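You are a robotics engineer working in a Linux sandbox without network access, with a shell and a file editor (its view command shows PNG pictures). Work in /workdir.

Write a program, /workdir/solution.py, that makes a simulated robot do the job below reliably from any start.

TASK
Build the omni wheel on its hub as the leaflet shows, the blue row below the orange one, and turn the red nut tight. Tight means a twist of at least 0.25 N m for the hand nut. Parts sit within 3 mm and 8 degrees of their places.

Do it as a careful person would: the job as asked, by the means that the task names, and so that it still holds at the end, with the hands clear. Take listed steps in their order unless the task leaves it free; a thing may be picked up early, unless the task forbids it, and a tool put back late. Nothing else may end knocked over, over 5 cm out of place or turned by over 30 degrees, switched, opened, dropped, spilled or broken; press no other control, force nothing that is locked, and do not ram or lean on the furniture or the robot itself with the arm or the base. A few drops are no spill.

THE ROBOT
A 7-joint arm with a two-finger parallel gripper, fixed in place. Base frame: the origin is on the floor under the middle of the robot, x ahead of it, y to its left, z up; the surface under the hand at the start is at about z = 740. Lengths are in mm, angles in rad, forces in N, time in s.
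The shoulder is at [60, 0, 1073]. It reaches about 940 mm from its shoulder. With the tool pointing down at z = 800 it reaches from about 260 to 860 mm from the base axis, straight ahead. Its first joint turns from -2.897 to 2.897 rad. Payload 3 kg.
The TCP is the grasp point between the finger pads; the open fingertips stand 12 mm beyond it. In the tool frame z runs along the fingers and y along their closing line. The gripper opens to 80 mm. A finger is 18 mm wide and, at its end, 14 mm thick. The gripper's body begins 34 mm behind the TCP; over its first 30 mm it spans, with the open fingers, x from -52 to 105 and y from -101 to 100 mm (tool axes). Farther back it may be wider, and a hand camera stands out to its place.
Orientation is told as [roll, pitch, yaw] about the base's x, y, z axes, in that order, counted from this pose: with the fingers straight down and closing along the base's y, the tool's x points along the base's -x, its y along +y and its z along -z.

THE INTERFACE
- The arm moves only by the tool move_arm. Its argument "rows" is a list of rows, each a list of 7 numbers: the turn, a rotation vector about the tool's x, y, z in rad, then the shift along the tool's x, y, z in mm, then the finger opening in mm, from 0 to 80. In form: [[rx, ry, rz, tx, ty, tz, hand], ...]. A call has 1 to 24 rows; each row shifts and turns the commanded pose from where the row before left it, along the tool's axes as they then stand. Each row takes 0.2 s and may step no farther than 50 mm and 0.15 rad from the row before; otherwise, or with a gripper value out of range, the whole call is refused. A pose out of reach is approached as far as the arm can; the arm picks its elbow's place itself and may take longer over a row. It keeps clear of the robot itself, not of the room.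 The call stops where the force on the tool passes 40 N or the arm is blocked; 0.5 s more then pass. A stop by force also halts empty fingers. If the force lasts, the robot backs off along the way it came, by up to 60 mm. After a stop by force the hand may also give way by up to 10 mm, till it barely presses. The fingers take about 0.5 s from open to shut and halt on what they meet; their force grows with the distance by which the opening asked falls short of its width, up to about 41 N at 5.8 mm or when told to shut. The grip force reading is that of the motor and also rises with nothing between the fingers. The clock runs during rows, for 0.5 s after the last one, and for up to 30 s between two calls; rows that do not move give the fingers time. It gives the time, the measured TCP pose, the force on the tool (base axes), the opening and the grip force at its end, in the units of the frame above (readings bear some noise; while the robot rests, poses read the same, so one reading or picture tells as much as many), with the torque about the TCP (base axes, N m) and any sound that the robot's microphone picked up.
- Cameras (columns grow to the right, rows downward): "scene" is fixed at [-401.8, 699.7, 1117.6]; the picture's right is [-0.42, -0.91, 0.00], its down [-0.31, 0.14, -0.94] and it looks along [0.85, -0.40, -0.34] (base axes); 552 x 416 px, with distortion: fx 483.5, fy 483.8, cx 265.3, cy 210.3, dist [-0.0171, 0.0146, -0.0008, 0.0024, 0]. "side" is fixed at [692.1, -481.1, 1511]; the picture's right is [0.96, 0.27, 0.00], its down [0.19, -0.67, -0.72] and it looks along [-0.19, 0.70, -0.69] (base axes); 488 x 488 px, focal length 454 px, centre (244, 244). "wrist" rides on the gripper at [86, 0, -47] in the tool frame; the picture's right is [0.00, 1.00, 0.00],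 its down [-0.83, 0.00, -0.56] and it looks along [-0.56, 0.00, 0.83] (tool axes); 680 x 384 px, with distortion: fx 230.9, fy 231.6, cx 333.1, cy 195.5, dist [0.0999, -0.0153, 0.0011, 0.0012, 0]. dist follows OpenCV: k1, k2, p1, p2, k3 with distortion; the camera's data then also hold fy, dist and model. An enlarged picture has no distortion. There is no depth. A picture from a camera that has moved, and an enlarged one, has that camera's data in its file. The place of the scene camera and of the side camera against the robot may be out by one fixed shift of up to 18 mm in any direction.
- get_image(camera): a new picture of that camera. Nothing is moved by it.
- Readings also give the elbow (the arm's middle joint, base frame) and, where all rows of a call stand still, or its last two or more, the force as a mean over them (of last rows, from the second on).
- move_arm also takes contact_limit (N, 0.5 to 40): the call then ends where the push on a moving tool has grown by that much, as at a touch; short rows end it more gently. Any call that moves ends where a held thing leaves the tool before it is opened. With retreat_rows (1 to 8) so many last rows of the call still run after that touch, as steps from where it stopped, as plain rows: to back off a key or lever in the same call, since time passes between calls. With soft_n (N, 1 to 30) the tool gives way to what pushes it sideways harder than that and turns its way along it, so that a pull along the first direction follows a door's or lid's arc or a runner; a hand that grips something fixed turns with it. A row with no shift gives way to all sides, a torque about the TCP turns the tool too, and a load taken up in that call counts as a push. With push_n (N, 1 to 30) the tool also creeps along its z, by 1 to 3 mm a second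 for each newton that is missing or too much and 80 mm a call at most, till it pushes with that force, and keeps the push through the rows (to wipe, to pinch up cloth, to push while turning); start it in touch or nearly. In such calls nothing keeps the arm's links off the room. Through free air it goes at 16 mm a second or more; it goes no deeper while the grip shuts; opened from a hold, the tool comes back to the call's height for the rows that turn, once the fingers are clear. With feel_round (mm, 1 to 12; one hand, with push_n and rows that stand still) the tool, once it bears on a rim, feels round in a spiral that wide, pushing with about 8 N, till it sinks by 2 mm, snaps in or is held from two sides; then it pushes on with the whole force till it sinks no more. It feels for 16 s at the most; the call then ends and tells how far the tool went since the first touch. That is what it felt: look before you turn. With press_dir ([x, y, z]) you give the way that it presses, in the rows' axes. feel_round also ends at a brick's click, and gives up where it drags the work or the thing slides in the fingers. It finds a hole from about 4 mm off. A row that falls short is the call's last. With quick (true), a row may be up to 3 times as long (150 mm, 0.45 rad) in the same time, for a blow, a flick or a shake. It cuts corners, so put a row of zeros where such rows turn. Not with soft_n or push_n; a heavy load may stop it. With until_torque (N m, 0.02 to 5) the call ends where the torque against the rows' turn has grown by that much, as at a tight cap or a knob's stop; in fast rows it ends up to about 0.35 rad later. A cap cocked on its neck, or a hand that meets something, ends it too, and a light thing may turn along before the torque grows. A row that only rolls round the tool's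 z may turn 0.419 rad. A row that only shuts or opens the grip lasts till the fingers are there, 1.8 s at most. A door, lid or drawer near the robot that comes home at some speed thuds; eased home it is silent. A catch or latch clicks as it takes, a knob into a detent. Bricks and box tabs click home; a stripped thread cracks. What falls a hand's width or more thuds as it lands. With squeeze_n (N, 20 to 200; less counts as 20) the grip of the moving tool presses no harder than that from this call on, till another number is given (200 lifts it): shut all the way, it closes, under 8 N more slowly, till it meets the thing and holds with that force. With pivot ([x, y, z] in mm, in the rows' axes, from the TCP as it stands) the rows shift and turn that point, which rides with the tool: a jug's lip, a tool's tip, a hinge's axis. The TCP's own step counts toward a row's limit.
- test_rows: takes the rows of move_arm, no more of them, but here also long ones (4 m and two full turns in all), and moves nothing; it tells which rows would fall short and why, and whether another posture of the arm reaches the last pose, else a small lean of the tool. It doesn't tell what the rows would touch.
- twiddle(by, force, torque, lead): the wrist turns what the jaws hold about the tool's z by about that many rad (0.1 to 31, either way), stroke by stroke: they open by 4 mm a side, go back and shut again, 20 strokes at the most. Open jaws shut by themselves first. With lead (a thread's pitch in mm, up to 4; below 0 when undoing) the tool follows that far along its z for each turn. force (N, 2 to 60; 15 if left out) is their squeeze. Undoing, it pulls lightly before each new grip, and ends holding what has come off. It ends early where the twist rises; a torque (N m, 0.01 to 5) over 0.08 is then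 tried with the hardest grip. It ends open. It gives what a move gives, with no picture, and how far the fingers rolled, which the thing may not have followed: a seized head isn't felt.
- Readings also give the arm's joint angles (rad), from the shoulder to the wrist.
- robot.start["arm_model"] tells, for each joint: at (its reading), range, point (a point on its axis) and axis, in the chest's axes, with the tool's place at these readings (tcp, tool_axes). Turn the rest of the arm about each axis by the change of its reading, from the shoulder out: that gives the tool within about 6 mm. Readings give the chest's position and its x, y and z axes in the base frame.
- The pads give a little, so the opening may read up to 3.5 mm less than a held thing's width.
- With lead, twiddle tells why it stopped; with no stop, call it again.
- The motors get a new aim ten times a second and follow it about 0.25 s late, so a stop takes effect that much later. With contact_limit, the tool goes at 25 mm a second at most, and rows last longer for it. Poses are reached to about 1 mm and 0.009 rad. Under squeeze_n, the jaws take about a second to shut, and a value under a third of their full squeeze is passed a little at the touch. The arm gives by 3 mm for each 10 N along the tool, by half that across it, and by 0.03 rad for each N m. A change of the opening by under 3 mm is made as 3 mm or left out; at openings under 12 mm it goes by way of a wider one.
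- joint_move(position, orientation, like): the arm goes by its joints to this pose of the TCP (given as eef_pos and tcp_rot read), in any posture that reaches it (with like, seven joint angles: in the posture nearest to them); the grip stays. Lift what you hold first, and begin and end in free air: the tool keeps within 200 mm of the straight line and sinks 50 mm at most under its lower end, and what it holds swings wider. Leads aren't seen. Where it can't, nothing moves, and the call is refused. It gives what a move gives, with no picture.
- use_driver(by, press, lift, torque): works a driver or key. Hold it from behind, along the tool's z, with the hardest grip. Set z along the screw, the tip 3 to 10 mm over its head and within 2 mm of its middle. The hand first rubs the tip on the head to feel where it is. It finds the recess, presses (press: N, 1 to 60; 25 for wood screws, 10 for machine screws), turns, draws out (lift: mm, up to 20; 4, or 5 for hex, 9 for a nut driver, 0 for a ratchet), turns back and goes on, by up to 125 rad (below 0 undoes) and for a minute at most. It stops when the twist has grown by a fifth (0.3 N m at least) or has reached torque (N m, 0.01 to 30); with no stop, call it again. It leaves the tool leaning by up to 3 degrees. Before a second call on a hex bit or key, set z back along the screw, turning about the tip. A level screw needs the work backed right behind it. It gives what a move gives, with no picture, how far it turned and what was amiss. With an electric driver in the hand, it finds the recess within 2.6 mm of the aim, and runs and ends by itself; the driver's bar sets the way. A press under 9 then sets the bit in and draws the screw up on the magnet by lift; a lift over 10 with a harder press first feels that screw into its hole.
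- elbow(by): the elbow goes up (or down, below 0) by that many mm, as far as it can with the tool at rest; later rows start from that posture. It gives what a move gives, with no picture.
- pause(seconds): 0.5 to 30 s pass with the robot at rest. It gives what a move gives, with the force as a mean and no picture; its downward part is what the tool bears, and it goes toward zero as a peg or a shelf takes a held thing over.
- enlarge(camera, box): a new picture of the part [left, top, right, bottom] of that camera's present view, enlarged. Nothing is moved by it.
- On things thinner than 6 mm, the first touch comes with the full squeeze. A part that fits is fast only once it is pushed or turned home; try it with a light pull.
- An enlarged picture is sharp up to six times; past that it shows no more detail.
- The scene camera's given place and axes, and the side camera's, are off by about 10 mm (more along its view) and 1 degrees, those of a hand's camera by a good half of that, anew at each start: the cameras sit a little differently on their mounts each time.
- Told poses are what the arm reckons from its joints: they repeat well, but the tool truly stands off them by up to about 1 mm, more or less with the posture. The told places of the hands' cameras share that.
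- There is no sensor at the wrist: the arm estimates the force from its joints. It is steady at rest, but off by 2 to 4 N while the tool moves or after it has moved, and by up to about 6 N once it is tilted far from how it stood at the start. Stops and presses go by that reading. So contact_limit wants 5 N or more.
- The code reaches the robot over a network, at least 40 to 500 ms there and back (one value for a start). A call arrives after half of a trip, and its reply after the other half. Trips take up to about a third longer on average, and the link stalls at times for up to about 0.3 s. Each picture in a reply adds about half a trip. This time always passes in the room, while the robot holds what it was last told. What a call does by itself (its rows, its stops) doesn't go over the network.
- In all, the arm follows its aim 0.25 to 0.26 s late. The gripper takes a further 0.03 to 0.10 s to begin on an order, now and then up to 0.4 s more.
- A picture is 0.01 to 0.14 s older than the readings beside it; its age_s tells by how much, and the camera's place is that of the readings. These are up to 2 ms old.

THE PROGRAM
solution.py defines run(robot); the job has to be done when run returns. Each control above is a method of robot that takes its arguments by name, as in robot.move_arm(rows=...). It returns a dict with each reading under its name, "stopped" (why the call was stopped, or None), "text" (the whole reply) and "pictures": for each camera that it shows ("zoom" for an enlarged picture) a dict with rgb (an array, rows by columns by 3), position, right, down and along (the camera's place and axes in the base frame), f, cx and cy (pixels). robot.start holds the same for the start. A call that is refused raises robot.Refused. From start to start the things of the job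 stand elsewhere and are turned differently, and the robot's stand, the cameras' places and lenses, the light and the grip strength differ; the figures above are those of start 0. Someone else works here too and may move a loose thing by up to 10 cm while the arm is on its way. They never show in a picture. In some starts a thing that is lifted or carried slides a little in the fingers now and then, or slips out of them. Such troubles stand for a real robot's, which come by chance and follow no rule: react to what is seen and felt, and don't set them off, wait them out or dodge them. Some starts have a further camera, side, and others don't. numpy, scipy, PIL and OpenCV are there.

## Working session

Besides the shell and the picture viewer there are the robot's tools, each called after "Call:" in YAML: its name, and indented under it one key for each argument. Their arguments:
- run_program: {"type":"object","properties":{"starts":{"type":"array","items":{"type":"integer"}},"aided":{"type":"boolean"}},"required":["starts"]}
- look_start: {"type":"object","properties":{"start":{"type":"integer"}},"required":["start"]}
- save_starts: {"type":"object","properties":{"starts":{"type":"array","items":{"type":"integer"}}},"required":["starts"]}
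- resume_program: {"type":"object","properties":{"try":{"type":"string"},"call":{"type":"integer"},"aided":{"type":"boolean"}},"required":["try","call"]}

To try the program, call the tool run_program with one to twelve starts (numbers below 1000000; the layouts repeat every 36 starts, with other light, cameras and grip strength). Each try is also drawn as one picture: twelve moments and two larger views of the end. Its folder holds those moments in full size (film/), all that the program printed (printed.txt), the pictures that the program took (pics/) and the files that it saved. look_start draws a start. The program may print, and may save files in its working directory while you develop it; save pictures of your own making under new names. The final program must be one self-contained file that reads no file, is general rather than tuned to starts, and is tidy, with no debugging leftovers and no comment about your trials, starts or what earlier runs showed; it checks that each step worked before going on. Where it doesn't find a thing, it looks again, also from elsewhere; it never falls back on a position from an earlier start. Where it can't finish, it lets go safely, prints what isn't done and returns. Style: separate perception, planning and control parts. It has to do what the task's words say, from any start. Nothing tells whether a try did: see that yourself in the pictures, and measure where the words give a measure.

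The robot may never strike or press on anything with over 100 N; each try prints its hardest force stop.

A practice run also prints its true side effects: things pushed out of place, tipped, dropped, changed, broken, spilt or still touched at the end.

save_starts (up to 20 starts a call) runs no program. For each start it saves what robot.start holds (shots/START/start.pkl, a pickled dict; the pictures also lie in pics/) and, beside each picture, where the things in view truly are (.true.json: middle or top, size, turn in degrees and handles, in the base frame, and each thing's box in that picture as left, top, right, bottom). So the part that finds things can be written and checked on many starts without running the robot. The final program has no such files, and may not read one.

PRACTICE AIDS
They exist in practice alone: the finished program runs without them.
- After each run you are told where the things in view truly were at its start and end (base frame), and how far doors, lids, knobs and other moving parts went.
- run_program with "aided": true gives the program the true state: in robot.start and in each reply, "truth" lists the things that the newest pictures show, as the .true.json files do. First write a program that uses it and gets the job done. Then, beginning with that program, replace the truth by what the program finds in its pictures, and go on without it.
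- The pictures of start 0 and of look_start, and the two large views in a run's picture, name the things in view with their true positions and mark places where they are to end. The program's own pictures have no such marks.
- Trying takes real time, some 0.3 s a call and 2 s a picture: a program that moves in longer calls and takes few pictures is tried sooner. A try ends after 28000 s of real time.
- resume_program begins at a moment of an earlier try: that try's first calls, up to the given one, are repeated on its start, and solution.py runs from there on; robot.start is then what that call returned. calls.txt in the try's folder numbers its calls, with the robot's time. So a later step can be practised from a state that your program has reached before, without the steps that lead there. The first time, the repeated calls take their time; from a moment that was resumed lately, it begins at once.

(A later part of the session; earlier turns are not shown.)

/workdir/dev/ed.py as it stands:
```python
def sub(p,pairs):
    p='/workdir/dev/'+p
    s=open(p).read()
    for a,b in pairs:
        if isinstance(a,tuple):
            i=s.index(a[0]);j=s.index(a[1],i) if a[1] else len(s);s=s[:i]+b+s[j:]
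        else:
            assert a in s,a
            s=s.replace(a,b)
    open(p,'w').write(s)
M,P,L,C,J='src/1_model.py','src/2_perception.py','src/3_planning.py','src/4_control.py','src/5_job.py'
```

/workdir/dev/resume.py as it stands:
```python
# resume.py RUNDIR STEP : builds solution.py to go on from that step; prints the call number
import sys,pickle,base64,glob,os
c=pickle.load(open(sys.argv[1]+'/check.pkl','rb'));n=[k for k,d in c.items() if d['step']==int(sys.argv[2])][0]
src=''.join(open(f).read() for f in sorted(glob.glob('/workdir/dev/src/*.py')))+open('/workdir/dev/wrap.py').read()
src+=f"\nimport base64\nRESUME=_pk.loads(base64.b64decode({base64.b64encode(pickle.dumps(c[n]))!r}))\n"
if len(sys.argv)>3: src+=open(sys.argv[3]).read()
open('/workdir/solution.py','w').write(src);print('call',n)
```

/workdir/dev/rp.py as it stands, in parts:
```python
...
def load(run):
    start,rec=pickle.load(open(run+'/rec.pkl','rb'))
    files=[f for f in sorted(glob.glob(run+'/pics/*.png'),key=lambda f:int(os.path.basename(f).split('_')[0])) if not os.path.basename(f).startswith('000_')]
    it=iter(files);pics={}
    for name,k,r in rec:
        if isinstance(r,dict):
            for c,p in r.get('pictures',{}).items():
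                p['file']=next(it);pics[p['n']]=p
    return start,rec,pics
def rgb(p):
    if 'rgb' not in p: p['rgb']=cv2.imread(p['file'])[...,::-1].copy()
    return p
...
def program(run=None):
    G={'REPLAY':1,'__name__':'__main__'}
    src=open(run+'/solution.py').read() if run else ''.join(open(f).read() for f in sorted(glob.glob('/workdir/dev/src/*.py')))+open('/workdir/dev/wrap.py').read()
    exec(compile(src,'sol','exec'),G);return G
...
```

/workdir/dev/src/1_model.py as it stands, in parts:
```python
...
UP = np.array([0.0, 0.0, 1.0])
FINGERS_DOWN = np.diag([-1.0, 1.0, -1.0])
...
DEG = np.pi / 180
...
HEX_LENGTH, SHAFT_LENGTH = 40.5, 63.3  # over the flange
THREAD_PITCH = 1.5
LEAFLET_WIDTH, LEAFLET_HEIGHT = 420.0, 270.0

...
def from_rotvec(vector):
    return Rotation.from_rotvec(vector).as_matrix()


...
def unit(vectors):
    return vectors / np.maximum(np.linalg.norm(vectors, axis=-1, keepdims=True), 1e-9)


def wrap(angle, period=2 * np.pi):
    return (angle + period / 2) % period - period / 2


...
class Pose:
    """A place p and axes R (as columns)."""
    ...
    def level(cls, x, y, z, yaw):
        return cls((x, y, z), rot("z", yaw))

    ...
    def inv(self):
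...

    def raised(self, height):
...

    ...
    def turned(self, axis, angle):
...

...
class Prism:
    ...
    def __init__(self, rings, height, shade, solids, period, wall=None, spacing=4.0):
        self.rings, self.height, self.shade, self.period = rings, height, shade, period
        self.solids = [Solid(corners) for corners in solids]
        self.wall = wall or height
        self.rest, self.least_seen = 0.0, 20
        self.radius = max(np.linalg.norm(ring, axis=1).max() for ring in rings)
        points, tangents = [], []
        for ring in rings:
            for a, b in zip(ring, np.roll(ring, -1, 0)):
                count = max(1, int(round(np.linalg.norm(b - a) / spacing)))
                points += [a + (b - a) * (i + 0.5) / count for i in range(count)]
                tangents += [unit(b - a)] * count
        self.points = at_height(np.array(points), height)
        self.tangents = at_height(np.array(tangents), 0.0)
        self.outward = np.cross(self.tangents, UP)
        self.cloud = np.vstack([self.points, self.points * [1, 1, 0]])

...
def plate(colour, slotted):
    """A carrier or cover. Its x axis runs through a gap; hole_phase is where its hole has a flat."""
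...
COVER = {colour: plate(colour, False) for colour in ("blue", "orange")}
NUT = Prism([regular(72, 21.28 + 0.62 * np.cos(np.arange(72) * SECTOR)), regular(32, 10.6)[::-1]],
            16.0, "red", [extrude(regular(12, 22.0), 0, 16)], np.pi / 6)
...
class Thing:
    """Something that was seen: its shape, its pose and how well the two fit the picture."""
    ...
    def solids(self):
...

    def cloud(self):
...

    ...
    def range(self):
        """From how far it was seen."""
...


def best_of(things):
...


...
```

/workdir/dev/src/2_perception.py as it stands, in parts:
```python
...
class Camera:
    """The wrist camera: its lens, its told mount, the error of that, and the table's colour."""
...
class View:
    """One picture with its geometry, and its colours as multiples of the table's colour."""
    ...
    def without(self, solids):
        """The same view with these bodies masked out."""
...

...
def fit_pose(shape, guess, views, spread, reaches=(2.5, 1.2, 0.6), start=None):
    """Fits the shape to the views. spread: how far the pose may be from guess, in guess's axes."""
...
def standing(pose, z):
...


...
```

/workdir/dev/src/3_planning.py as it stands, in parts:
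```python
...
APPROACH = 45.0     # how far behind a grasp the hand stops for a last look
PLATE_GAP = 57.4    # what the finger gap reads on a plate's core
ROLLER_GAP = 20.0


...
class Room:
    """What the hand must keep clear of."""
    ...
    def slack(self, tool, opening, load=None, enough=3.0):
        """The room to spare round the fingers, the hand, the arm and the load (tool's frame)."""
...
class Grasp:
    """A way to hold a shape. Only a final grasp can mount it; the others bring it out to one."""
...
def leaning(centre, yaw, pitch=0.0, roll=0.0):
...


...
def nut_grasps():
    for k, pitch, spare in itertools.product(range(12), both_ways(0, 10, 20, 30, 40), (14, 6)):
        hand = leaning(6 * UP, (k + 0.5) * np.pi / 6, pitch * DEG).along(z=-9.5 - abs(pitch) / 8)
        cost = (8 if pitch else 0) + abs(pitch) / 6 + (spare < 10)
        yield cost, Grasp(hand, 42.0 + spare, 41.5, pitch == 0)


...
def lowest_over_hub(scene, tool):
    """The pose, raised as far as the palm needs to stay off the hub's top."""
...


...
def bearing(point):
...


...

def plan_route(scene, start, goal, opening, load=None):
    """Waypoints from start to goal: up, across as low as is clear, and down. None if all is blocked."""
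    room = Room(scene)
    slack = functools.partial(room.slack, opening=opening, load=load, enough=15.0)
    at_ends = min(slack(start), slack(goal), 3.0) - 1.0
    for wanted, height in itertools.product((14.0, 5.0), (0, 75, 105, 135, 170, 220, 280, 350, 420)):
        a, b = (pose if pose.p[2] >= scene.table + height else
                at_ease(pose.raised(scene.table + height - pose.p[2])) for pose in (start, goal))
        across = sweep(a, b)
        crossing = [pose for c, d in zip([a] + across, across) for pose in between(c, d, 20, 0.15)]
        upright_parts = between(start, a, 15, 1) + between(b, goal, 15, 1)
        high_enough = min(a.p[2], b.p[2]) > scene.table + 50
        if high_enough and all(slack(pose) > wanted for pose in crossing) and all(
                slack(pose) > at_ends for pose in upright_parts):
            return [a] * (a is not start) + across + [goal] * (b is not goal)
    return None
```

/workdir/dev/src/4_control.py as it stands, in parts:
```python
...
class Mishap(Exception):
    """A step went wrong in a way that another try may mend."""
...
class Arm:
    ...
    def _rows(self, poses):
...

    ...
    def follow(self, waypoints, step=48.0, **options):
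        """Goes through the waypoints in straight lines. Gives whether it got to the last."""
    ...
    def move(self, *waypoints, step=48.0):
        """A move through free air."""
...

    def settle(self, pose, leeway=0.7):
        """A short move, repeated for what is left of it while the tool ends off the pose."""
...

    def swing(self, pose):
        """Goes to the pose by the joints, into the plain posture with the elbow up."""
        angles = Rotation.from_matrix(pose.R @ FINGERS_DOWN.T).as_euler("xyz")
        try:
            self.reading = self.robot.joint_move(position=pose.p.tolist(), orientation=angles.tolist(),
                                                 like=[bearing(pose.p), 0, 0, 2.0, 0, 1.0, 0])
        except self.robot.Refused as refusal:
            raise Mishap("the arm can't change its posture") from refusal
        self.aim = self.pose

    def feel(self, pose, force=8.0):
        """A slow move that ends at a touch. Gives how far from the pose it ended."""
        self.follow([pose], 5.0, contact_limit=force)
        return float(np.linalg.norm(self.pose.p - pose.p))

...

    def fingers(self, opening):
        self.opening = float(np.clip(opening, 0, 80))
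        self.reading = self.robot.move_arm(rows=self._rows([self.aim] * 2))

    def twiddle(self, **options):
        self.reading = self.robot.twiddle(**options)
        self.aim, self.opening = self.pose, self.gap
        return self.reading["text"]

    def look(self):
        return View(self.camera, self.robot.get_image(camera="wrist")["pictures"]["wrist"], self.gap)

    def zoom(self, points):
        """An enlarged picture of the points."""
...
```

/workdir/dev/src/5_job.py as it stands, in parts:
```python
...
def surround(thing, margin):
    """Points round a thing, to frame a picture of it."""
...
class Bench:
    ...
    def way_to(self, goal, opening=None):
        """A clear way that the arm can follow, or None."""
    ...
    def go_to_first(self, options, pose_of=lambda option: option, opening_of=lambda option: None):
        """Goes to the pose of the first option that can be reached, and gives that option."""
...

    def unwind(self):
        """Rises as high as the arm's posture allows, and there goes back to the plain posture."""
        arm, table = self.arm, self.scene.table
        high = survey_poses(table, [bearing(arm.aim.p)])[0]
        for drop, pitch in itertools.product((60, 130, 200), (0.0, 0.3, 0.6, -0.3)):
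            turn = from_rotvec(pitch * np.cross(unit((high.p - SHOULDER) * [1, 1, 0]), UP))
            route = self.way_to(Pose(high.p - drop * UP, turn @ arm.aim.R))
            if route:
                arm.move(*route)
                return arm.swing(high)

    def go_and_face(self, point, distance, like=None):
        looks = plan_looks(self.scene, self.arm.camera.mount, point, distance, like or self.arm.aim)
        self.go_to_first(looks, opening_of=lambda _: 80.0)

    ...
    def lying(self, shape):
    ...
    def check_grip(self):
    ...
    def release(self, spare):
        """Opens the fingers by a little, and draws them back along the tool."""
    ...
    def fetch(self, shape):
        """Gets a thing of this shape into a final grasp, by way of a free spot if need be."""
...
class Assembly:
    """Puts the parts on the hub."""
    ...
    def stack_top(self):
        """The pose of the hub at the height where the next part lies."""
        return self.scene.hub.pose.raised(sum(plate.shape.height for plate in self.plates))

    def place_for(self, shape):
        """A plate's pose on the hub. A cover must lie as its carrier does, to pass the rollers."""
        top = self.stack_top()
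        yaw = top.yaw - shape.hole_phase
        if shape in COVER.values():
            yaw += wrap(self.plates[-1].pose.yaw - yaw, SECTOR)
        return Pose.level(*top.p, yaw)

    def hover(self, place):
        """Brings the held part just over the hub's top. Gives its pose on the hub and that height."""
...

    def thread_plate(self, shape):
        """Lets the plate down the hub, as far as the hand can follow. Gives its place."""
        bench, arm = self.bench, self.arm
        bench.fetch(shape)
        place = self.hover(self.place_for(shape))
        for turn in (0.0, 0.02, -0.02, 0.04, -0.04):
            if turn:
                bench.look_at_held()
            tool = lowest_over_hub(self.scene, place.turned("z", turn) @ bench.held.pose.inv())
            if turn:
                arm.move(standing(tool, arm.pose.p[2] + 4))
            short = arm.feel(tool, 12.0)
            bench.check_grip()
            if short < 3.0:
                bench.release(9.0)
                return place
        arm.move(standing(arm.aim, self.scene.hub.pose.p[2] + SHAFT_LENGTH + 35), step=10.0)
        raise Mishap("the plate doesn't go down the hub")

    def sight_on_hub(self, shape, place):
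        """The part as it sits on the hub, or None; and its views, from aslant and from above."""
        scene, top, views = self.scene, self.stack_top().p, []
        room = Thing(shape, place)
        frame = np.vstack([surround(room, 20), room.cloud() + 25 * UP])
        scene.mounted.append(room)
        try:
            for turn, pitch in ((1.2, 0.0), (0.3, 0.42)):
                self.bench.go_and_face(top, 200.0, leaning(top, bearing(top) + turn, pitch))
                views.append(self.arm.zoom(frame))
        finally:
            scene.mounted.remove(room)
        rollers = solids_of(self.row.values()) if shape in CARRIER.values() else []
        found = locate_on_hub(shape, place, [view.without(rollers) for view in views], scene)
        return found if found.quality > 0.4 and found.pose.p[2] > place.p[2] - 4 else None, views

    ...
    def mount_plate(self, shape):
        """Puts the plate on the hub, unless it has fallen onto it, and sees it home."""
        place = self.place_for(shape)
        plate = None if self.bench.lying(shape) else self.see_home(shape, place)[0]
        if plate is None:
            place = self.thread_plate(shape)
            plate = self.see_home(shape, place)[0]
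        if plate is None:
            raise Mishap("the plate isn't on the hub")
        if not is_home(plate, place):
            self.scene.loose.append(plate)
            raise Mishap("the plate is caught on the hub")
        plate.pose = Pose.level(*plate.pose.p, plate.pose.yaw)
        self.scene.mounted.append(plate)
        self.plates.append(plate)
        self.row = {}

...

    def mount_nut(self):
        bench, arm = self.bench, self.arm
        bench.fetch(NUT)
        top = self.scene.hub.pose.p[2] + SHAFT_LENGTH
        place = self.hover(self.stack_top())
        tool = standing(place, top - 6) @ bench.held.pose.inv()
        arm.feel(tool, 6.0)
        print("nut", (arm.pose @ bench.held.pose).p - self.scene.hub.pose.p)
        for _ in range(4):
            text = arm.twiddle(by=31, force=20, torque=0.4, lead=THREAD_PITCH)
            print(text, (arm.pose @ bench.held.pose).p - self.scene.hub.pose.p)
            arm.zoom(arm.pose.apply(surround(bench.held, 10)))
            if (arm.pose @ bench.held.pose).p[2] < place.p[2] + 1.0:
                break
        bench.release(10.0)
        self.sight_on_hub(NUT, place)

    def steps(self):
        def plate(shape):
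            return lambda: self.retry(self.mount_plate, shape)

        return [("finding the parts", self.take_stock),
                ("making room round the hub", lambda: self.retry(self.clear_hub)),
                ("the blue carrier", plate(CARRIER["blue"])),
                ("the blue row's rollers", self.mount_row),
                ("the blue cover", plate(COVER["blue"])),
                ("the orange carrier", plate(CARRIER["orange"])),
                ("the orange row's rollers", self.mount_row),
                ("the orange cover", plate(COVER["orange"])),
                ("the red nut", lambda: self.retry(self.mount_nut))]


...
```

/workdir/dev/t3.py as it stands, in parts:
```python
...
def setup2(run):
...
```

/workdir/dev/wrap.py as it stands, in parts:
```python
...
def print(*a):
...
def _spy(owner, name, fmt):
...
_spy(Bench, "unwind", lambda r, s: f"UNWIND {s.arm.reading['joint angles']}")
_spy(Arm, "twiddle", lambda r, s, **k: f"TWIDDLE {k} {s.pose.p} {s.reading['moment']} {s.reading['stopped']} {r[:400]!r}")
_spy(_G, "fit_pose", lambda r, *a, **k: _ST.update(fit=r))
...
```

```bash
cd /workdir; cat > dev/e1.py <<'E'
import sys; sys.path.insert(0,'/workdir/dev')
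from ed import *
sub(M,[("THREAD_PITCH = 1.5\n","ROW_GAP = 1.0                      # between the blue cover and the orange carrier\n")])
sub(L,[("PLATE_GAP = 57.4    # what the finger gap reads on a plate's core\nROLLER_GAP = 20.0\n","ROLLER_GAP = 20.0   # what the finger gap reads on a roller\n"),
("yield cost, Grasp(hand, 42.0 + spare, 41.5, pitch == 0)","yield cost, Grasp(hand, 43.0 + spare, 42.5, pitch == 0)"),
("def plan_route(", '''def tool_by_joints(start, angles):
    """The tool's pose at these joint angles, by the model of the arm that the robot tells at the start."""
    model, pose = start["arm_model"], Pose(start["chest position"], np.transpose(start["chest axes"]))
    for angle, at, point, axis in zip(angles, model["at"], model["point"], model["axis"]):
        turn = from_rotvec(unit(np.array(axis)) * (angle - at))
        pose = pose @ Pose(point - turn @ point, turn)
    return pose @ Pose(model["tcp"], np.transpose(model["tool_axes"]))


def plan_unwinding(scene, start, angles, opening, load):
    """Joint angles that lead to the plain posture high over the bench, or None if no way is clear."""
    room, here = Room(scene), tool_by_joints(start, angles)
    twist = np.clip(angles[4] + angles[6], -2.8, 1.3)
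    for aside, shoulder, elbow in itertools.product((0, 0.4, -0.4), (-0.3, -0.7), (2.3, 2.0, 2.6)):
        plain = [bearing(here.p) + aside, shoulder, 0, elbow, 0, np.pi - shoulder - elbow, twist]
        path = np.linspace(angles, plain, 31)
        tools = [tool_by_joints(start, q) for q in path[1:]]
        if all(tool.p[2] > here.p[2] - 30 and room.slack(tool, opening, load, 15.0) > 14 for tool in tools):
            return path[6::6]
    return None


def plan_route(''')])
sub(C,[(("    def swing(self, pose):","    def feel(self"),'''    def swing(self, path):
        """Goes through these joint angles, as far as the robot agrees to."""
        with contextlib.suppress(self.robot.Refused):
            for angles in path:
                pose = tool_by_joints(self.robot.start, angles)
                turn = Rotation.from_matrix(pose.R @ FINGERS_DOWN.T).as_euler("xyz")
                self.reading = self.robot.joint_move(position=pose.p.tolist(), orientation=turn.tolist(),
                                                     like=angles.tolist())
        self.aim = self.pose

'''),
("    def fingers(self",'''    def feel_round(self, width, force):
        """Feels round on a rim for the way in, and pushes on till the tool sinks no more."""
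        self.reading = self.robot.move_arm(rows=self._rows([self.aim] * 10), push_n=force,
                                           feel_round=width)
        self.aim = self.pose

    def fingers(self'''),
(("    def twiddle(self","    def look(self"),'''    def screw(self, turn, torque):
        """Turns what is between the fingers. Gives how far, and whether the twist rose to the torque."""
        self.reading = self.robot.twiddle(by=turn, torque=torque, lead=0.01)
        self.aim, self.opening = self.pose, self.gap
        return self.reading["fingers rolled"], "torque" in (self.reading["stopped"] or "")

''')])
sub(J,[(("    def unwind(self):","    def go_and_face"),'''    def unwind(self):
        """Goes back to the plain posture by the joints, after rising as far as that needs."""
        arm, load = self.arm, self.held and self.held.cloud()
        for _ in range(5):
            path = plan_unwinding(self.scene, arm.robot.start, arm.reading["joint angles"], arm.gap, load)
            if path is not None:
                return arm.swing(path)
            higher = arm.aim.raised(45)
            if self.way_to(higher) is None:
                break
            arm.move(higher)

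'''),
("        return self.scene.hub.pose.raised(sum(plate.shape.height for plate in self.plates))",
 "        heights = [plate.shape.height for plate in self.plates]\n        return self.scene.hub.pose.raised(sum(heights) + ROW_GAP * (len(heights) > 1))"),
(("    def thread_plate(self","    def sight_on_hub"),'''    def thread(self, shape, rim, depth=None):
        """Lets a plate or the nut down the hub, past the rim at this height over the flange.

        It goes down to depth below the rim, or as far as the hand can follow. Gives its place.
        """
        bench, arm, flange = self.bench, self.arm, self.scene.hub.pose.p[2]
        bench.fetch(shape)
        place = self.hover(self.place_for(shape))
        for _ in range(2):
            over = standing(place, flange + rim + 5) @ bench.held.pose.inv()
            goal = place if depth is None else standing(place, flange + rim - depth)
            tool = lowest_over_hub(self.scene, goal @ bench.held.pose.inv())
            if arm.feel(over, 12.0) < 3:
                arm.settle(over, leeway=0.25)
                arm.feel(tool, 12.0)
            bench.check_grip()
            if arm.pose.p[2] > tool.p[2] + 3:
                arm.feel_round(2.5, 10.0)
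                bench.check_grip()
            if arm.pose.p[2] < tool.p[2] + 3:
                bench.release(9.0)
                return place
            arm.move(standing(arm.aim, flange + SHAFT_LENGTH + 35), step=10.0)
            place = self.hover(place)
        raise Mishap("the part doesn't go down the hub")

'''),
("            place = self.thread_plate(shape)","            place = self.thread(shape, HEX_LENGTH)"),
("        yaw = top.yaw - shape.hole_phase\n","        yaw = top.yaw - shape.hole_phase\n"),
(("    def mount_nut(self):","    def steps(self)"),'''    def turn_nut(self):
        """Turns the nut down till the twist rises, and then tries it once more."""
        arm, top = self.arm, self.stack_top().p + (NUT.height + 0.5) * UP
        tool = leaning(top, bearing(top) + np.pi / 4)
        self.bench.go_to_first([tool.raised(APPROACH)], opening_of=lambda _: 62.0)
        if arm.feel(tool) > 2.5:
            raise Mishap("the fingers met something")
        was_stiff = False
        for _ in range(8):
            arm.settle(Pose.level(*top, arm.aim.yaw) @ Pose(R=np.diag([1.0, -1.0, -1.0])), leeway=0.5)
            rolled, stiff = arm.screw(4 * np.pi, NUT_TORQUE)
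            if stiff and was_stiff and rolled < 0.5:
                return arm.move(arm.aim.raised(APPROACH), step=15.0)
            was_stiff = stiff
        raise Mishap("the nut doesn't get tight")

    def mount_nut(self):
        place = self.stack_top()
        if self.bench.lying(NUT) or self.sight_on_hub(NUT, place)[0] is None:
            self.thread(NUT, SHAFT_LENGTH, depth=10.5)
            if self.sight_on_hub(NUT, place)[0] is None:
                raise Mishap("the nut isn't on the hub")
        self.turn_nut()
        nut = self.sight_on_hub(NUT, place)[0]
        if nut is None or nut.pose.p[2] > place.p[2] + 2.0:
            raise Mishap("the nut isn't down on the wheel")

''')])
sub(M,[("self.rest, self.least_seen = 0.0, 20","self.rest, self.least_seen, self.hole_phase = 0.0, 20, 0.0"),
("LEAFLET_WIDTH, LEAFLET_HEIGHT","NUT_TORQUE = 0.45                  # N m; tight is 0.25 or more\nLEAFLET_WIDTH, LEAFLET_HEIGHT")])
sub('wrap.py',[('_spy(Arm, "twiddle", lambda r, s, **k: f"TWIDDLE {k} {s.pose.p} {s.reading[\'moment\']} {s.reading[\'stopped\']} {r[:400]!r}")',
 '_spy(Arm, "screw", lambda r, s, *k: f"TWIDDLE {k} {r} {s.pose.p} {s.reading[\'moment\']} {s.reading[\'joint angles\']}")\n_spy(Arm, "feel_round", lambda r, s, *k: f"FEELROUND {s.pose.p} {s.reading[\'text\'].split(\'chest axes\')[1][60:]!r}")\n_spy(Arm, "feel", lambda r, s, *k: f"  feel short {r:.1f} {s.pose.p} {s.reading[\'ft_force\']}")')])
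E
python dev/e1.py; python - <<'E'
import sys; sys.path.insert(0,'dev')
from rp import *
st,rec,pics=load('runs/016_start22')
for name,k,r in rec:
    if name=='twiddle': print({a:b for a,b in r.items() if a not in('text',)})
E
```

```text
{'stopped': None, 't': 719.3, 'eef_pos': [398.4, 413.4, 838.4], 'tcp_rot': [-0.016, 0.005, 0.136], 'ft_force': [-0.6, 0.1, -0.8], 'mean force': [-0.53, 0.12, -0.65], 'moment': [0.0, 0.0, -0.1], 'finger_gap': 64.3, 'grip_force': 0.0, 'joint angles': [1.244, 0.382, -0.342, 2.262, 0.23, 0.545, 0.59], 'elbow': [147.0, 171.1, 1337.1], 'chest position': [-0.1, -0.0, 1073.0], 'chest axes': [[1.0, 0.0, 0.0], [0.0, 1.0, 0.0], [0.0, 0.0, 1.0]], 'fingers rolled': 3.002, 'strokes': 3, 'pictures': {}}
{'stopped': None, 't': 737.3, 'eef_pos': [399.2, 413.0, 837.8], 'tcp_rot': [-0.014, -0.012, -0.766], 'ft_force': [0.7, -0.4, -1.3], 'mean force': [0.22, -0.32, -1.3], 'moment': [-0.01, 0.02, 0.0], 'finger_gap': 64.3, 'grip_force': 0.1, 'joint angles': [1.241, 0.384, -0.339, 2.262, 0.225, 0.543, 1.497], 'elbow': [148.1, 171.0, 1336.9], 'chest position': [-0.1, -0.0, 1073.0], 'chest axes': [[1.0, 0.0, 0.0], [0.0, 1.0, 0.0], [0.0, 0.0, 1.0]], 'fingers rolled': 3.002, 'strokes': 3, 'pictures': {}}
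{'stopped': None, 't': 766.7, 'eef_pos': [399.3, 413.9, 836.9], 'tcp_rot': [-0.012, -0.012, -0.787], 'ft_force': [-0.2, -0.5, -0.2], 'mean force': [-0.4, -0.3, -0.23], 'moment': [-0.04, -0.01, 0.04], 'finger_gap': 64.3, 'grip_force': 0.0, 'joint angles': [1.141, 0.375, -0.243, 2.262, 0.152, 0.534, 1.569], 'elbow': [157.0, 165.1, 1338.0], 'chest position': [-0.1, -0.0, 1073.0], 'chest axes': [[1.0, 0.0, 0.0], [0.0, 1.0, 0.0], [0.0, 0.0, 1.0]], 'fingers rolled': 6.301, 'strokes': 3, 'pictures': {}}
{'stopped': None, 't': 819.2, 'eef_pos': [398.9, 414.8, 835.7], 'tcp_rot': [-0.026, -0.021, -0.817], 'ft_force': [0.3, 0.6, 0.0], 'mean force': [-0.05, 0.47, -0.04], 'moment': [-0.08, -0.06, -0.01], 'finger_gap': 64.3, 'grip_force': 0.0, 'joint angles': [1.175, 0.386, -0.272, 2.25, 0.162, 0.553, 1.597], 'elbow': [155.0, 169.0, 1336.0], 'chest position': [-0.1, -0.0, 1073.0], 'chest axes': [[1.0, 0.0, 0.0], [0.0, 1.0, 0.0], [0.0, 0.0, 1.0]], 'fingers rolled': 12.601, 'strokes': 5, 'pictures': {}}
{'stopped': 'the twist at the wrist rose to the torque asked for', 't': 842.1, 'eef_pos': [398.8, 414.2, 835.5], 'tcp_rot': [0.01, 0.031, 1.738], 'ft_force': [-0.6, 1.9, -1.1], 'mean force': [-0.58, 2.0, -1.06], 'moment': [-0.1, 0.12, -0.1], 'finger_gap': 64.3, 'grip_force': 0.1, 'joint angles': [0.679, 0.379, 0.199, 2.25, -0.173, 0.555, -0.724], 'elbow': [199.0, 133.1, 1336.9], 'chest position': [-0.1, -0.0, 1073.0], 'chest axes': [[1.0, 0.0, 0.0], [0.0, 1.0, 0.0], [0.0, 0.0, 1.0]], 'fingers rolled': 0.384, 'strokes': 2, 'pictures': {}}
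```

```bash
cd /workdir; cat > dev/e2.py <<'E'
import sys; sys.path.insert(0,'/workdir/dev')
from ed import *
sub(J,[("Pose.level(*top, arm.aim.yaw) @ Pose(R=np.diag([1.0, -1.0, -1.0]))","leaning(top, arm.aim.yaw + np.pi)"),("depth=10.5","depth=12.5")])
E
python dev/e2.py; cat > dev/x2.py <<'E'
_mn = Assembly.mount_nut
def _nut(self):
    _mn(self)
    arm = self.arm; top = self.stack_top().p + 16.5 * UP
    tool = leaning(top, bearing(top) + np.pi / 4 + 1.0)
    self.bench.go_to_first([tool.raised(APPROACH)], opening_of=lambda _: 62.0)
    arm.feel(tool); arm.settle(tool, .3)
    np.set_printoptions(precision=3)
    def see(s):
        v = arm.zoom(surround(Thing(NUT, self.stack_top()), 14))
        t = best_of(fit_pose(NUT, Pose.level(*self.stack_top().p, y * DEG), [v], (2, 2, 2, .05, .05, .2)) for y in (0, 10, 20))
        print(s, arm.reading["moment"], arm.reading["tcp_rot"], arm.gap, arm.reading["grip_force"], "seen", t.pose.p, f"yaw {wrap(t.pose.yaw, np.pi/6)/DEG:.2f} q {t.quality:.2f}")
    see("open"); arm.fingers(0); arm.fingers(0); see("shut")
    for i in range(22):
        arm.move(arm.aim.turned("z", 0.012 if i < 8 else 0.03)); arm.aim = arm.pose; see(i)
    arm.fingers(62); see("open"); arm.move(arm.aim.raised(50))
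Assembly.mount_nut = _nut
E
python dev/resume.py runs/015_start22 7 dev/x2.py
```

```text
call 445
```

Call:
resume_program:
  try: "015_start22"
  call: 445

```text
start 22: the program ran to its end; ended at 1091 s after 165 calls; force stops 0; side effects: none; picture: runs/017_start22/film.png
truly, at the start (base frame, mm): slotted carrier middle [193.0, 463.0, 747.0], turned -60.0 degrees; wheel roller middle [406.0, 113.0, 751.0], turned -67.0 degrees; wheel roller middle [513.0, 476.0, 751.0], turned 49.0 degrees; wheel roller middle [426.0, 297.0, 751.0], turned 17.0 degrees; wheel roller middle [535.0, 14.0, 751.0], turned -18.0 degrees; wheel roller middle [331.0, 224.0, 751.0], turned 120.0 degrees; wheel roller middle [674.0, 356.0, 751.0], turned 37.0 degrees; plain cover middle [-4.0, 654.0, 744.0], turned 7.0 degrees; slotted carrier middle [334.0, 599.0, 747.0], turned -37.0 degrees; wheel roller middle [342.0, 310.0, 751.0], turned -156.0 degrees; wheel roller middle [485.0, 81.0, 751.0], turned -164.0 degrees; wheel roller middle [781.0, 163.0, 751.0], turned 177.0 degrees; wheel roller middle [494.0, 383.0, 751.0], turned 67.0 degrees; wheel roller middle [294.0, 350.0, 751.0], turned 15.0 degrees; wheel roller middle [732.0, 199.0, 751.0], turned -152.0 degrees; plain cover middle [201.0, 742.0, 744.0], turned 44.0 degrees
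truly, at the end (base frame, mm): slotted carrier middle [399.0, 414.0, 781.0], turned -107.0 degrees; wheel roller middle [381.0, 352.0, 785.0], turned -17.0 degrees; wheel roller middle [418.0, 475.0, 785.0], turned -17.0 degrees; wheel roller middle [447.0, 458.0, 808.0], turned 133.0 degrees; wheel roller middle [415.0, 351.0, 808.0], turned 13.0 degrees; wheel roller middle [355.0, 461.0, 785.0], turned -137.0 degrees; wheel roller middle [337.0, 399.0, 785.0], turned 103.0 degrees; plain cover middle [399.0, 413.0, 792.0], turned -48.0 degrees; slotted carrier middle [400.0, 414.0, 804.0], turned -47.0 degrees; wheel roller middle [443.0, 367.0, 785.0], turned -137.0 degrees; wheel roller middle [385.0, 476.0, 808.0], turned 13.0 degrees; wheel roller middle [462.0, 395.0, 808.0], turned 73.0 degrees; wheel roller middle [353.0, 370.0, 808.0], turned 133.0 degrees; wheel roller middle [462.0, 428.0, 785.0], turned 103.0 degrees; wheel roller middle [338.0, 432.0, 808.0], turned -107.0 degrees; plain cover middle [400.0, 414.0, 815.0], turned 13.0 degrees
[83 956s] Trying again: the nut doesn't get tight.
[164 1091s] The wheel is built and its nut is tight.
```

```bash
cd /workdir; cut -c1-260 runs/017_start22/log.txt
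```

```text
[0 0s] calib 0 resumed [0 0 740.4] err [ 0.3 -0.2  9.1] [8.5 3.  1.2] colour [184. 172. 138.]
[0 0s] STEP 7 the orange cover cpu 1
[6 546s]  measured orangeCover [200.8 742.1 740.1] yaw 13.6 tilt 0.1 q 0.75
[8 550s]   feel short 0.6 [200.9 742.  754. ] [-0.6, 0.0, 1.0]
[10 553s]  picked final=True gap 57.0 open 74 tilt 0 hand [ 0.   0.  14.5] yaw -90
[11 553s]   held [-0.1  0.3 14.4] moved [ 0.1  0.3 -0.2] turn [0.5 0.  0.1] q 0.62
[14 557s]   held [-0.2  0.2 14.4] moved [-0.  -0.1  0. ] turn [-0.   0.1 -0. ] q 0.63
[17 562s]   feel short 1.3 [399.8 413.1 833.1] [-0.8, 1.1, 0.0]
[21 566s]   feel short 0.5 [398.8 413.3 825.8] [-1.0, 1.1, 1.2]
[23 569s]  released orangeCover [398.6 413.6 811.4] yaw -15.2 tilt 0.2 q 0.00
[29 574s] ONHUB orangeCover [398.9 413.1 810.9] yaw -15.3 tilt 0.2 q 0.91 dz -0.2 dyaw 0.1
[29 574s] STEP 8 the red nut cpu 2
[35 581s]  measured nut [661.3  -1.4 740.5] yaw 1.2 tilt 0.0 q 0.74
[38 586s]   feel short 0.3 [661.3  -1.7 756.1] [-0.5, 1.0, 1.3]
[40 589s]  picked final=True gap 42.0 open 57 tilt 0 hand [ 0.   0.  15.5] yaw -165
[41 589s]   held [-0.1  0.3 15.7] moved [-0.1  0.3  0.1] turn [ 0.  -0.3  0.1] q 0.49
[44 593s]   held [-0.3  0.3 15.8] moved [-0.2  0.1  0.1] turn [-0.1 -0.1  0.3] q 0.63
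[48 598s]   feel short 0.5 [399.5 412.9 858.1] [0.3, -0.9, -0.4]
[52 603s]   stop: stopped in row 5: the force on the tool changed by as much as was asked; the commanded pos [398.7, 413.2, 842.0] [-0.7, -0.8, 0.1] 42.0
[52 603s]   feel short 1.2 [398.7 413.2 842. ] [-0.7, -0.8, 0.1]
[54 606s]  released nut [398.5 413.5 826.2] yaw 44.8 tilt 0.2 q 0.00
[60 612s] ONHUB nut [398.6 413.6 825.6] yaw 15.2 tilt 1.9 q 0.79 dz 5.9 dyaw 0.3
[63 617s]   feel short 0.6 [399.4 413.2 835.9] [0.0, 0.5, 1.0]
[66 663s] TWIDDLE (12.566370614359172, 0.45) (12.566, False) [399.  412.3 835.2] [-0.09, 0.08, -0.18] [1.435, 0.426, -0.524, 2.258, 0.405, 0.553, 2.075]
[69 718s] TWIDDLE (12.566370614359172, 0.45) (12.566, False) [398.7 413.9 834.4] [0.09, 0.05, -0.09] [1.435, 0.428, -0.522, 2.257, 0.408, 0.546, 2.08]
[71 741s]   stop: the twist at the wrist rose to the torque asked for [399.1, 413.8, 836.8] [-0.3, -0.6, 0.0] 63.7
[71 741s] TWIDDLE (12.566370614359172, 0.45) (0.209, True) [399.1 413.8 836.8] [-0.01, 0.03, -0.08] [0.885, 0.36, 0.0, 2.276, 0.005, 0.506, -0.314]
[73 771s]   stop: the twist at the wrist rose to the torque asked for [399.2, 413.2, 837.5] [-0.1, -0.4, -0.3] 65.1
[73 771s] TWIDDLE (12.566370614359172, 0.45) (3.159, True) [399.2 413.2 837.5] [0.02, -0.08, -0.07] [0.977, 0.36, -0.089, 2.278, 0.065, 0.506, -0.325]
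[75 810s]   stop: the twist at the wrist rose to the torque asked for [398.6, 412.7, 837.2] [-0.8, 1.0, -0.4] 64.1
[75 810s] TWIDDLE (12.566370614359172, 0.45) (3.176, True) [398.6 412.7 837.2] [-0.07, -0.1, -0.2] [0.972, 0.358, -0.084, 2.281, 0.063, 0.503, -0.195]
[79 860s]   stop: the twist at the wrist rose to the torque asked for [399.0, 413.2, 837.8] [-0.7, 1.2, 0.1] 65.0
[79 860s] TWIDDLE (12.566370614359172, 0.45) (6.807, True) [399.  413.2 837.8] [-0.19, -0.15, -0.13] [0.794, 0.356, 0.084, 2.283, -0.058, 0.497, -0.634]
[81 917s] TWIDDLE (12.566370614359172, 0.45) (12.566, False) [399.9 411.5 840.4] [0.0, -0.17, 0.01] [1.669, 0.489, -0.752, 2.251, 0.609, 0.604, 2.077]
[83 956s]   stop: the twist at the wrist rose to the torque asked for [399.1, 413.4, 838.8] [-0.5, 0.2, -0.5] 65.1
[83 956s] TWIDDLE (12.566370614359172, 0.45) (3.543, True) [399.1 413.4 838.8] [0.08, -0.02, -0.09] [0.929, 0.354, -0.044, 2.278, 0.033, 0.508, -0.225]
[83 956s] Trying again: the nut doesn't get tight.
[93 965s] ONHUB nut [399.  413.3 820. ] yaw 17.5 tilt 0.5 q 0.77 dz 0.3 dyaw 2.6
[96 970s]   feel short 0.4 [399.4 413.4 836.3] [-0.4, 0.1, 0.2]
[98 1004s]   stop: the twist at the wrist rose to the torque asked for [399.0, 413.2, 838.0] [0.3, -0.5, -0.3] 65.0
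[98 1004s] TWIDDLE (12.566370614359172, 0.45) (5.812, True) [399.  413.2 838. ] [-0.09, -0.02, -0.03] [1.021, 0.36, -0.129, 2.278, 0.087, 0.51, 0.864]
[100 1022s]   stop: the twist at the wrist rose to the torque asked for [398.9, 413.2, 836.4] [1.6, 0.1, 0.5] 65.0
[100 1022s] TWIDDLE (12.566370614359172, 0.45) (0.96, True) [398.9 413.2 836.4] [0.08, 0.02, -0.06] [0.995, 0.361, -0.105, 2.278, 0.068, 0.503, 0.89]
[102 1038s]   stop: the twist at the wrist rose to the torque asked for [399.0, 413.2, 836.9] [0.9, 1.0, -0.5] 65.0
[102 1038s] TWIDDLE (12.566370614359172, 0.45) (0.471, True) [399.  413.2 836.9] [-0.06, 0.12, -0.1] [0.871, 0.36, 0.012, 2.278, -0.016, 0.504, 0.401]
[109 1046s] ONHUB nut [398.9 413.6 819.8] yaw 19.3 tilt 1.7 q 0.95 dz 0.1 dyaw 4.5
[112 1053s]   feel short 0.3 [398.8 413.5 836. ] [0.9, 1.4, 0.1]
[114 1054s] open [-0.21, 0.05, -0.05] [-0.004, 0.0, 2.667] 62.0 0.2 seen [399.109 413.384 819.771] yaw -10.39 q 0.81
[117 1057s] shut [-0.25, 0.08, -0.05] [-0.004, 0.0, 2.667] 42.0 38.6 seen [398.361 413.724 819.412] yaw -11.15 q 0.78
[119 1058s] 0 [-0.03, -0.04, -0.11] [-0.004, 0.0, 2.658] 42.0 38.8 seen [398.738 413.311 819.833] yaw -11.74 q 0.73
[121 1060s] 1 [0.01, 0.0, -0.1] [-0.003, 0.0, 2.65] 42.0 39.3 seen [397.725 413.931 819.378] yaw 14.50 q 0.74
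[123 1061s] 2 [0.0, 0.03, -0.11] [-0.004, 0.0, 2.637] 42.0 39.1 seen [398.912 413.601 819.788] yaw -12.92 q 0.78
[125 1062s] 3 [-0.04, 0.03, -0.18] [-0.003, 0.0, 2.623] 42.0 38.7 seen [398.663 413.492 819.644] yaw -13.57 q 0.73
[127 1064s] 4 [-0.02, 0.0, 0.0] [-0.003, 0.0, 2.62] 42.0 38.9 seen [398.633 413.463 819.593] yaw -13.94 q 0.75
[129 1065s] 5 [-0.02, -0.02, 0.27] [-0.003, 0.0, 2.618] 42.0 38.6 seen [398.954 413.397 819.851] yaw -13.89 q 0.75
[131 1067s] 6 [-0.04, 0.01, 0.53] [-0.003, 0.0, 2.611] 42.0 38.8 seen [398.472 413.568 819.459] yaw 14.98 q 0.72
[133 1068s] 7 [-0.11, -0.02, 0.52] [-0.003, 0.002, 2.597] 42.0 39.5 seen [398.907 413.767 819.726] yaw -14.68 q 0.77
[135 1069s] 8 [-0.06, -0.03, 0.84] [-0.004, 0.002, 2.569] 42.0 38.4 seen [398.798 413.454 819.683] yaw 13.46 q 0.81
[137 1071s] 9 [-0.11, 0.13, 0.87] [-0.003, 0.002, 2.541] 42.0 38.9 seen [398.562 413.649 819.656] yaw 12.24 q 0.70
[139 1072s] 10 [0.01, 0.17, 0.64] [0.0, 0.0, 2.508] 42.3 39.0 seen [398.605 413.84  819.681] yaw 11.89 q 0.71
[141 1074s] 11 [-0.02, -0.12, 0.66] [0.0, 0.0, 2.473] 42.6 39.1 seen [399.115 413.184 819.995] yaw 11.13 q 0.74
[143 1075s] 12 [0.04, -0.1, 0.52] [0.004, 0.0, 2.442] 42.7 38.7 seen [399.092 413.427 819.922] yaw 11.21 q 0.75
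[145 1076s] 13 [-0.02, -0.08, 0.52] [0.003, 0.0, 2.409] 42.8 39.2 seen [398.661 413.625 819.802] yaw 10.82 q 0.74
[147 1078s] 14 [0.04, -0.07, 0.39] [0.003, 0.0, 2.379] 43.0 39.0 seen [398.064 413.973 819.254] yaw 13.18 q 0.72
[149 1079s] 15 [-0.14, -0.08, 0.41] [0.004, 0.0, 2.348] 43.1 38.9 seen [398.717 413.527 819.536] yaw 10.78 q 0.75
[151 1080s] 16 [-0.13, 0.07, 0.33] [0.002, 0.0, 2.314] 43.1 38.8 seen [398.621 413.475 819.69 ] yaw 11.74 q 0.77
[153 1082s] 17 [-0.28, 0.05, 0.39] [0.002, 0.0, 2.285] 43.1 38.9 seen [399.096 413.155 820.202] yaw 11.50 q 0.75
[155 1083s] 18 [0.04, -0.1, 0.25] [0.002, 0.0, 2.255] 43.1 39.4 seen [398.996 413.714 819.76 ] yaw 11.51 q 0.78
[157 1085s] 19 [-0.01, 0.06, 0.21] [0.002, 0.0, 2.222] 43.0 39.3 seen [398.927 413.342 819.95 ] yaw 11.17 q 0.79
[159 1086s] 20 [-0.15, 0.05, 0.14] [0.002, 0.0, 2.188] 42.8 38.9 seen [398.992 413.214 819.758] yaw 11.75 q 0.78
[161 1088s] 21 [-0.16, -0.03, 0.19] [0.002, 0.0, 2.161] 42.7 39.5 seen [399.18  413.559 819.941] yaw 11.58 q 0.78
[163 1089s] open [-0.22, -0.04, 0.0] [0.002, 0.0, 2.152] 61.7 0.0 seen [399.031 413.346 819.676] yaw 11.47 q 0.79
[164 1091s] The wheel is built and its nut is tight.
[164 1091s] cpu 5
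```

```bash
cd /workdir; python dev/rp.py runs/017_start22 3 0.8 114 117 127 131 137 163
```

```text
(no output)
```

View /workdir/dev/m.png

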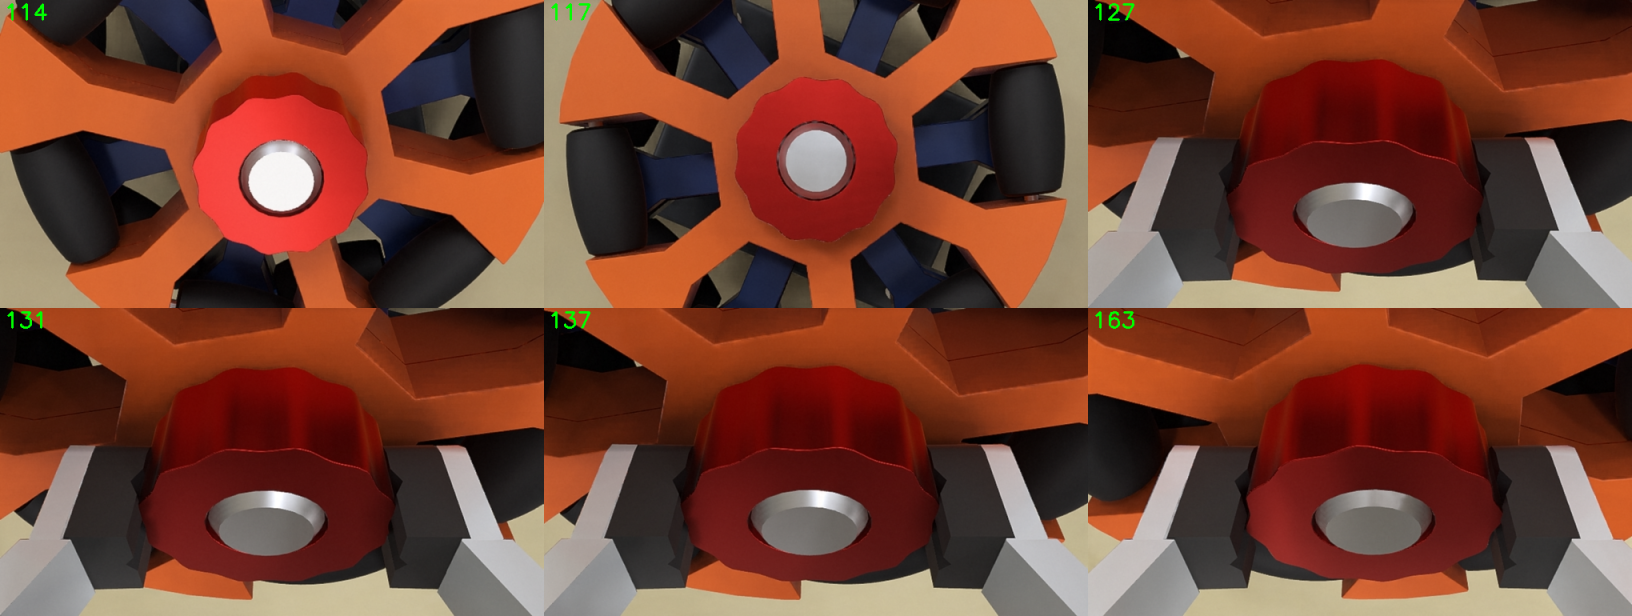

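```bash
cd /workdir; python - <<'E'
import re
s=open('dev/rp.py').read()
s=s.replace("    it=iter(files);pics={}\n","    count=sum(len(r.get('pictures',{})) for _,_,r in rec if isinstance(r,dict))\n    it=iter(files[len(files)-count:]);pics={}\n")
open('dev/rp.py','w').write(s)
E
cat dev/t17.py | head -30; cat > dev/t20.py <<'E'
from t17 import *
V,log,pics,tb=setup2('runs/017_start22')
for n in (109,114,117,119,123,127,131,135,137,141,163):
    v=V(n).without(Thing(NUT,Pose.level(399,413.4,819.8,0)).solids())
    t=fit_pose(COVER['orange'],Pose.level(399,413.3,811,-17*DEG),[v],(1,1,1,.01,.01,.1),(4,2.5,1.2,.6))
    u=best_of(fit_pose(NUT,Pose.level(399,413.4,819.8,y*DEG),[V(n)],(2,2,2,.05,.05,.2)) for y in (0,10,20))
    print(n,t.pose.p,f'{t.pose.yaw/DEG:.2f} q {t.quality:.2f}  nut {u.pose.yaw/DEG%30:.2f}')
E
cd dev; cd ..; PYTHONPATH=dev python dev/t20.py
```

```text
import sys;sys.path.insert(0,'dev');from t3 import *
np.set_printoptions(precision=2,suppress=True,linewidth=200)
def toolof(r): return Pose(r['eef_pos'],Rotation.from_euler('xyz',r['tcp_rot']).as_matrix()@FINGERS_DOWN)
def cases(runs):
  for s in runs:
    V,log,pics,tb=setup2(f'runs/{s}');start,rec,_=load(f'runs/{s}');rec=[x for x in rec if isinstance(x[2],dict)]
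    for m in list(re.finditer(r'\[(\d+) \d+s\]  measured roller \[([-\d. ]+)\] yaw ([-\d.]+).*\n\[(\d+) \d+s\]  picked final=True.*\n\[(\d+) \d+s\]   held.*\n\[(\d+) \d+s\]   held',log))[:6]:
        n=int(m[1]);p=np.array(m[2].split(),float)
        if p[2]>tb+17: continue
        sc=Scene(table=tb+(4 if p[2]>tb+13.5 else 0))
        t=locate_roller(Pose.level(p[0],p[1],p[2],float(m[3])*DEG),[V(max(k for k in pics if k<n)),V(n)],sc)
        tool=toolof(rec[int(m[4])-2][2]);h=tool.inv()@t.pose
        h=Pose([h.p[0],0,h.p[2]],h.R)
        yield s,h,V(int(m[5])),V(int(m[6]))
if __name__=='__main__':
  C=list(cases(['014_start0','014_start22','014_start5','014_start11']))
  for pin in (24.6,24.8,25.0):
    G['PIN_END']=pin;o=[]
    for s,h,v,w in C:
        f=locate_held(Thing(ROLLER,h),v);b=fit_pose(ROLLER,v.tool@f.pose,[v],(4,.5,4,.01,.1,.01),(1.5,.8,.4,.15));bp=v.tool.inv()@b.pose
        o.append(np.r_[f.pose.p-h.p,to_rotvec(f.pose.R@h.R.T)[1]/DEG,f.quality,bp.p-h.p,to_rotvec(bp.R@h.R.T)[1]/DEG,b.quality])
        if pin==24.8: print(s,h.p,o[-1])
    print(pin,np.median(o,0),np.std(o,0))Traceback (most recent call last):
  File "/workdir/dev/t20.py", line 1, in <module>
    from t17 import *
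  File "/workdir/dev/t17.py", line 1, in <module>
    import sys;sys.path.insert(0,'dev');from t3 import *
                                        ^^^^^^^^^^^^^^^^
  File "/workdir/dev/t3.py", line 1, in <module>
    import sys;sys.path.insert(0,'dev');from rp import *;from show import tile
                                        ^^^^^^^^^^^^^^^^
  File "/workdir/dev/rp.py", line 2, in <module>
    import pickle,glob,cv2,numpy as np,sys,os
ModuleNotFoundError: No module named 'cv2'
```

```bash
cd /workdir; python dev/t20.py
```

```text
Traceback (most recent call last):
  File "/workdir/dev/t20.py", line 2, in <module>
    V,log,pics,tb=setup2('runs/017_start22')
                  ~~~~~~^^^^^^^^^^^^^^^^^^^^
  File "/workdir/dev/t3.py", line 31, in setup2
    shape=G['_SHAPES'][m[2]];pose=Pose.level(*np.array(m[3].split(),float),float(m[4])*DEG)
                       ~^^^
TypeError: 'NoneType' object is not subscriptable
```

```bash
cd /workdir; cat dev/t3.py; cat > dev/an.py <<'E'
"""analysis helper: from an import *; V,log,pics,tb=views(run)"""
import sys,re; sys.path.insert(0,'/workdir/dev')
from rp import *; from show import tile
G=program(); globals().update({k:v for k,v in G.items() if not k.startswith('__') and k not in('print','run')})
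np.set_printoptions(precision=2,suppress=True,linewidth=200)
def toolof(r): return Pose(r['eef_pos'],Rotation.from_euler('xyz',r['tcp_rot']).as_matrix()@FINGERS_DOWN)
def views(run):
    start,rec,pics=load(run);log=open(run+'/log.txt').read()
    cam=Camera(start['pictures']['wrist'],toolof(start))
    c=pickle.load(open(run+'/check.pkl','rb'));d=list(c.values())[-1]
    cam.error=Pose(*d['error']);cam.table_colour=d['colour']
    gaps={};n=0;g=80
    for name,k,r in rec:
        if isinstance(r,dict): n+=1;g=r.get('finger_gap',g);gaps[n]=g
    return (lambda n:View(cam,rgb(pics[n]),gaps[n])),log,pics,d['table']
E
sed -i 's/from t17 import/from an import/; s/setup2/views/' dev/t20.py; python dev/t20.py
```

```text
import sys;sys.path.insert(0,'dev');from rp import *;from show import tile
import re
G=program();globals().update({k:v for k,v in G.items() if k not in('print','run','__name__')})
def setup(run):
    start,rec,pics=load(run);log=open(run+'/log.txt').read()
    cam=Camera(start['pictures']['wrist'],Pose(start['eef_pos'],Rotation.from_euler('xyz',start['tcp_rot']).as_matrix()@FINGERS_DOWN))
    l=[x for x in log.split('\n') if 'calib ' in x][-1];v=[np.array(a.split(),float) for a in re.findall(r'\[([-\d. ]+)\]',l)]
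    cam.error=Pose(v[1],from_rotvec(v[2]/1000));cam.table_colour=v[3]
    def V(n):
        gap=[r['finger_gap'] for _,_,r in rec[:n] if isinstance(r,dict) and 'finger_gap' in r][-1];return View(cam,rgb(pics[n]),gap)
    return V,log,pics,v[0][2]
if __name__=='__main__':
  D=[]
  for s in (0,2,16):
    V,log,pics,tb=setup(f'runs/013_start{s}')
    for m in list(re.finditer(r'\[(\d+) \d+s\]  measured roller \[([-\d. ]+)\] yaw ([-\d.]+)',log))[:8]:
        n=int(m[1]);p=np.array(m[2].split(),float);D.append((V(n),V(max(k for k in pics if k<n)),Pose.level(p[0],p[1],tb+11,float(m[3])*DEG)))
  def model(L,r,e,ch):
    B=Barrel();st=np.linspace(-L+ch,L-ch,15);ra=r-(r-e)*(st/L)**2
    if ch: st=np.r_[-L,st,L];ra=np.r_[e-ch,ra,e-ch]
    B.skin=B._revolve(st,ra,60);return B
  for par in [(19,11,8.5,0),(19,10.95,8.6,1),(18.5,11,8.5,0),(18.5,11,8.8,0),(18,11,8.8,0),(18.5,10.8,8.5,0),(18.5,11,8.2,0),(19,11,8.2,0),(19,11,7.9,0),(19,10.8,8.2,0)]:
    B=model(*par);o=[]
    for v,w,g in D:
        t=fit_pose(B,g,[v],(10,10,5,.01,.001,.3));m=match_edges(B,t.pose,v,.5);u=fit_pose(B,g,[w,v],ANY_ROLLER_POSE)
        o.append((t.pose.p[2]-g.p[2],np.median(np.abs(m.misses(t.pose)))*100,u.pose.p[2]-g.p[2],u.pose.tilt/DEG,u.quality*100))
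    print(par,np.median(o,0).round(2),np.std(o,0))
def setup2(run):
    V,log,pics,tb=setup(run);start,rec,_=load(run)
    l=[x for x in log.split('\n') if 'calib ' in x][-1];m=re.search(r'\[(\d+) .*calib 4 (\w+) \[([-\d. ]+)\] yaw ([-\d.]+)',l)
    shape=G['_SHAPES'][m[2]];pose=Pose.level(*np.array(m[3].split(),float),float(m[4])*DEG)
    ns=[r['pictures']['zoom']['n'] for n,k,r in rec[:int(m[1])] if n=='enlarge'][:4]
    ss=[fit_pose(shape,pose,[V(n)],(3,3,3,.02,.02,.05)) for n in ns]
    for _ in range(2): calibrate(ss[0].view.camera,ss,tb)
    return V,log,pics,tb
109 [399.29 413.39 810.78] -14.67 q 0.87  nut 19.26
114 [398.83 413.6  810.74] -14.67 q 0.76  nut 19.90
117 [398.86 413.68 810.78] -14.89 q 0.83  nut 19.70
119 [399.01 413.15 811.31] -15.55 q 0.80  nut 18.12
123 [398.8  413.91 810.82] -16.58 q 0.81  nut 17.24
127 [398.39 413.88 810.52] -17.46 q 0.83  nut 15.74
131 [398.56 413.81 810.6 ] -17.63 q 0.85  nut 15.38
135 [398.87 413.62 810.88] -17.74 q 0.84  nut 13.04
137 [398.62 413.92 810.71] -17.64 q 0.84  nut 12.11
141 [398.68 413.79 810.82] -17.62 q 0.86  nut 11.56
163 [398.97 413.82 810.68] -17.64 q 0.92  nut 11.55
```

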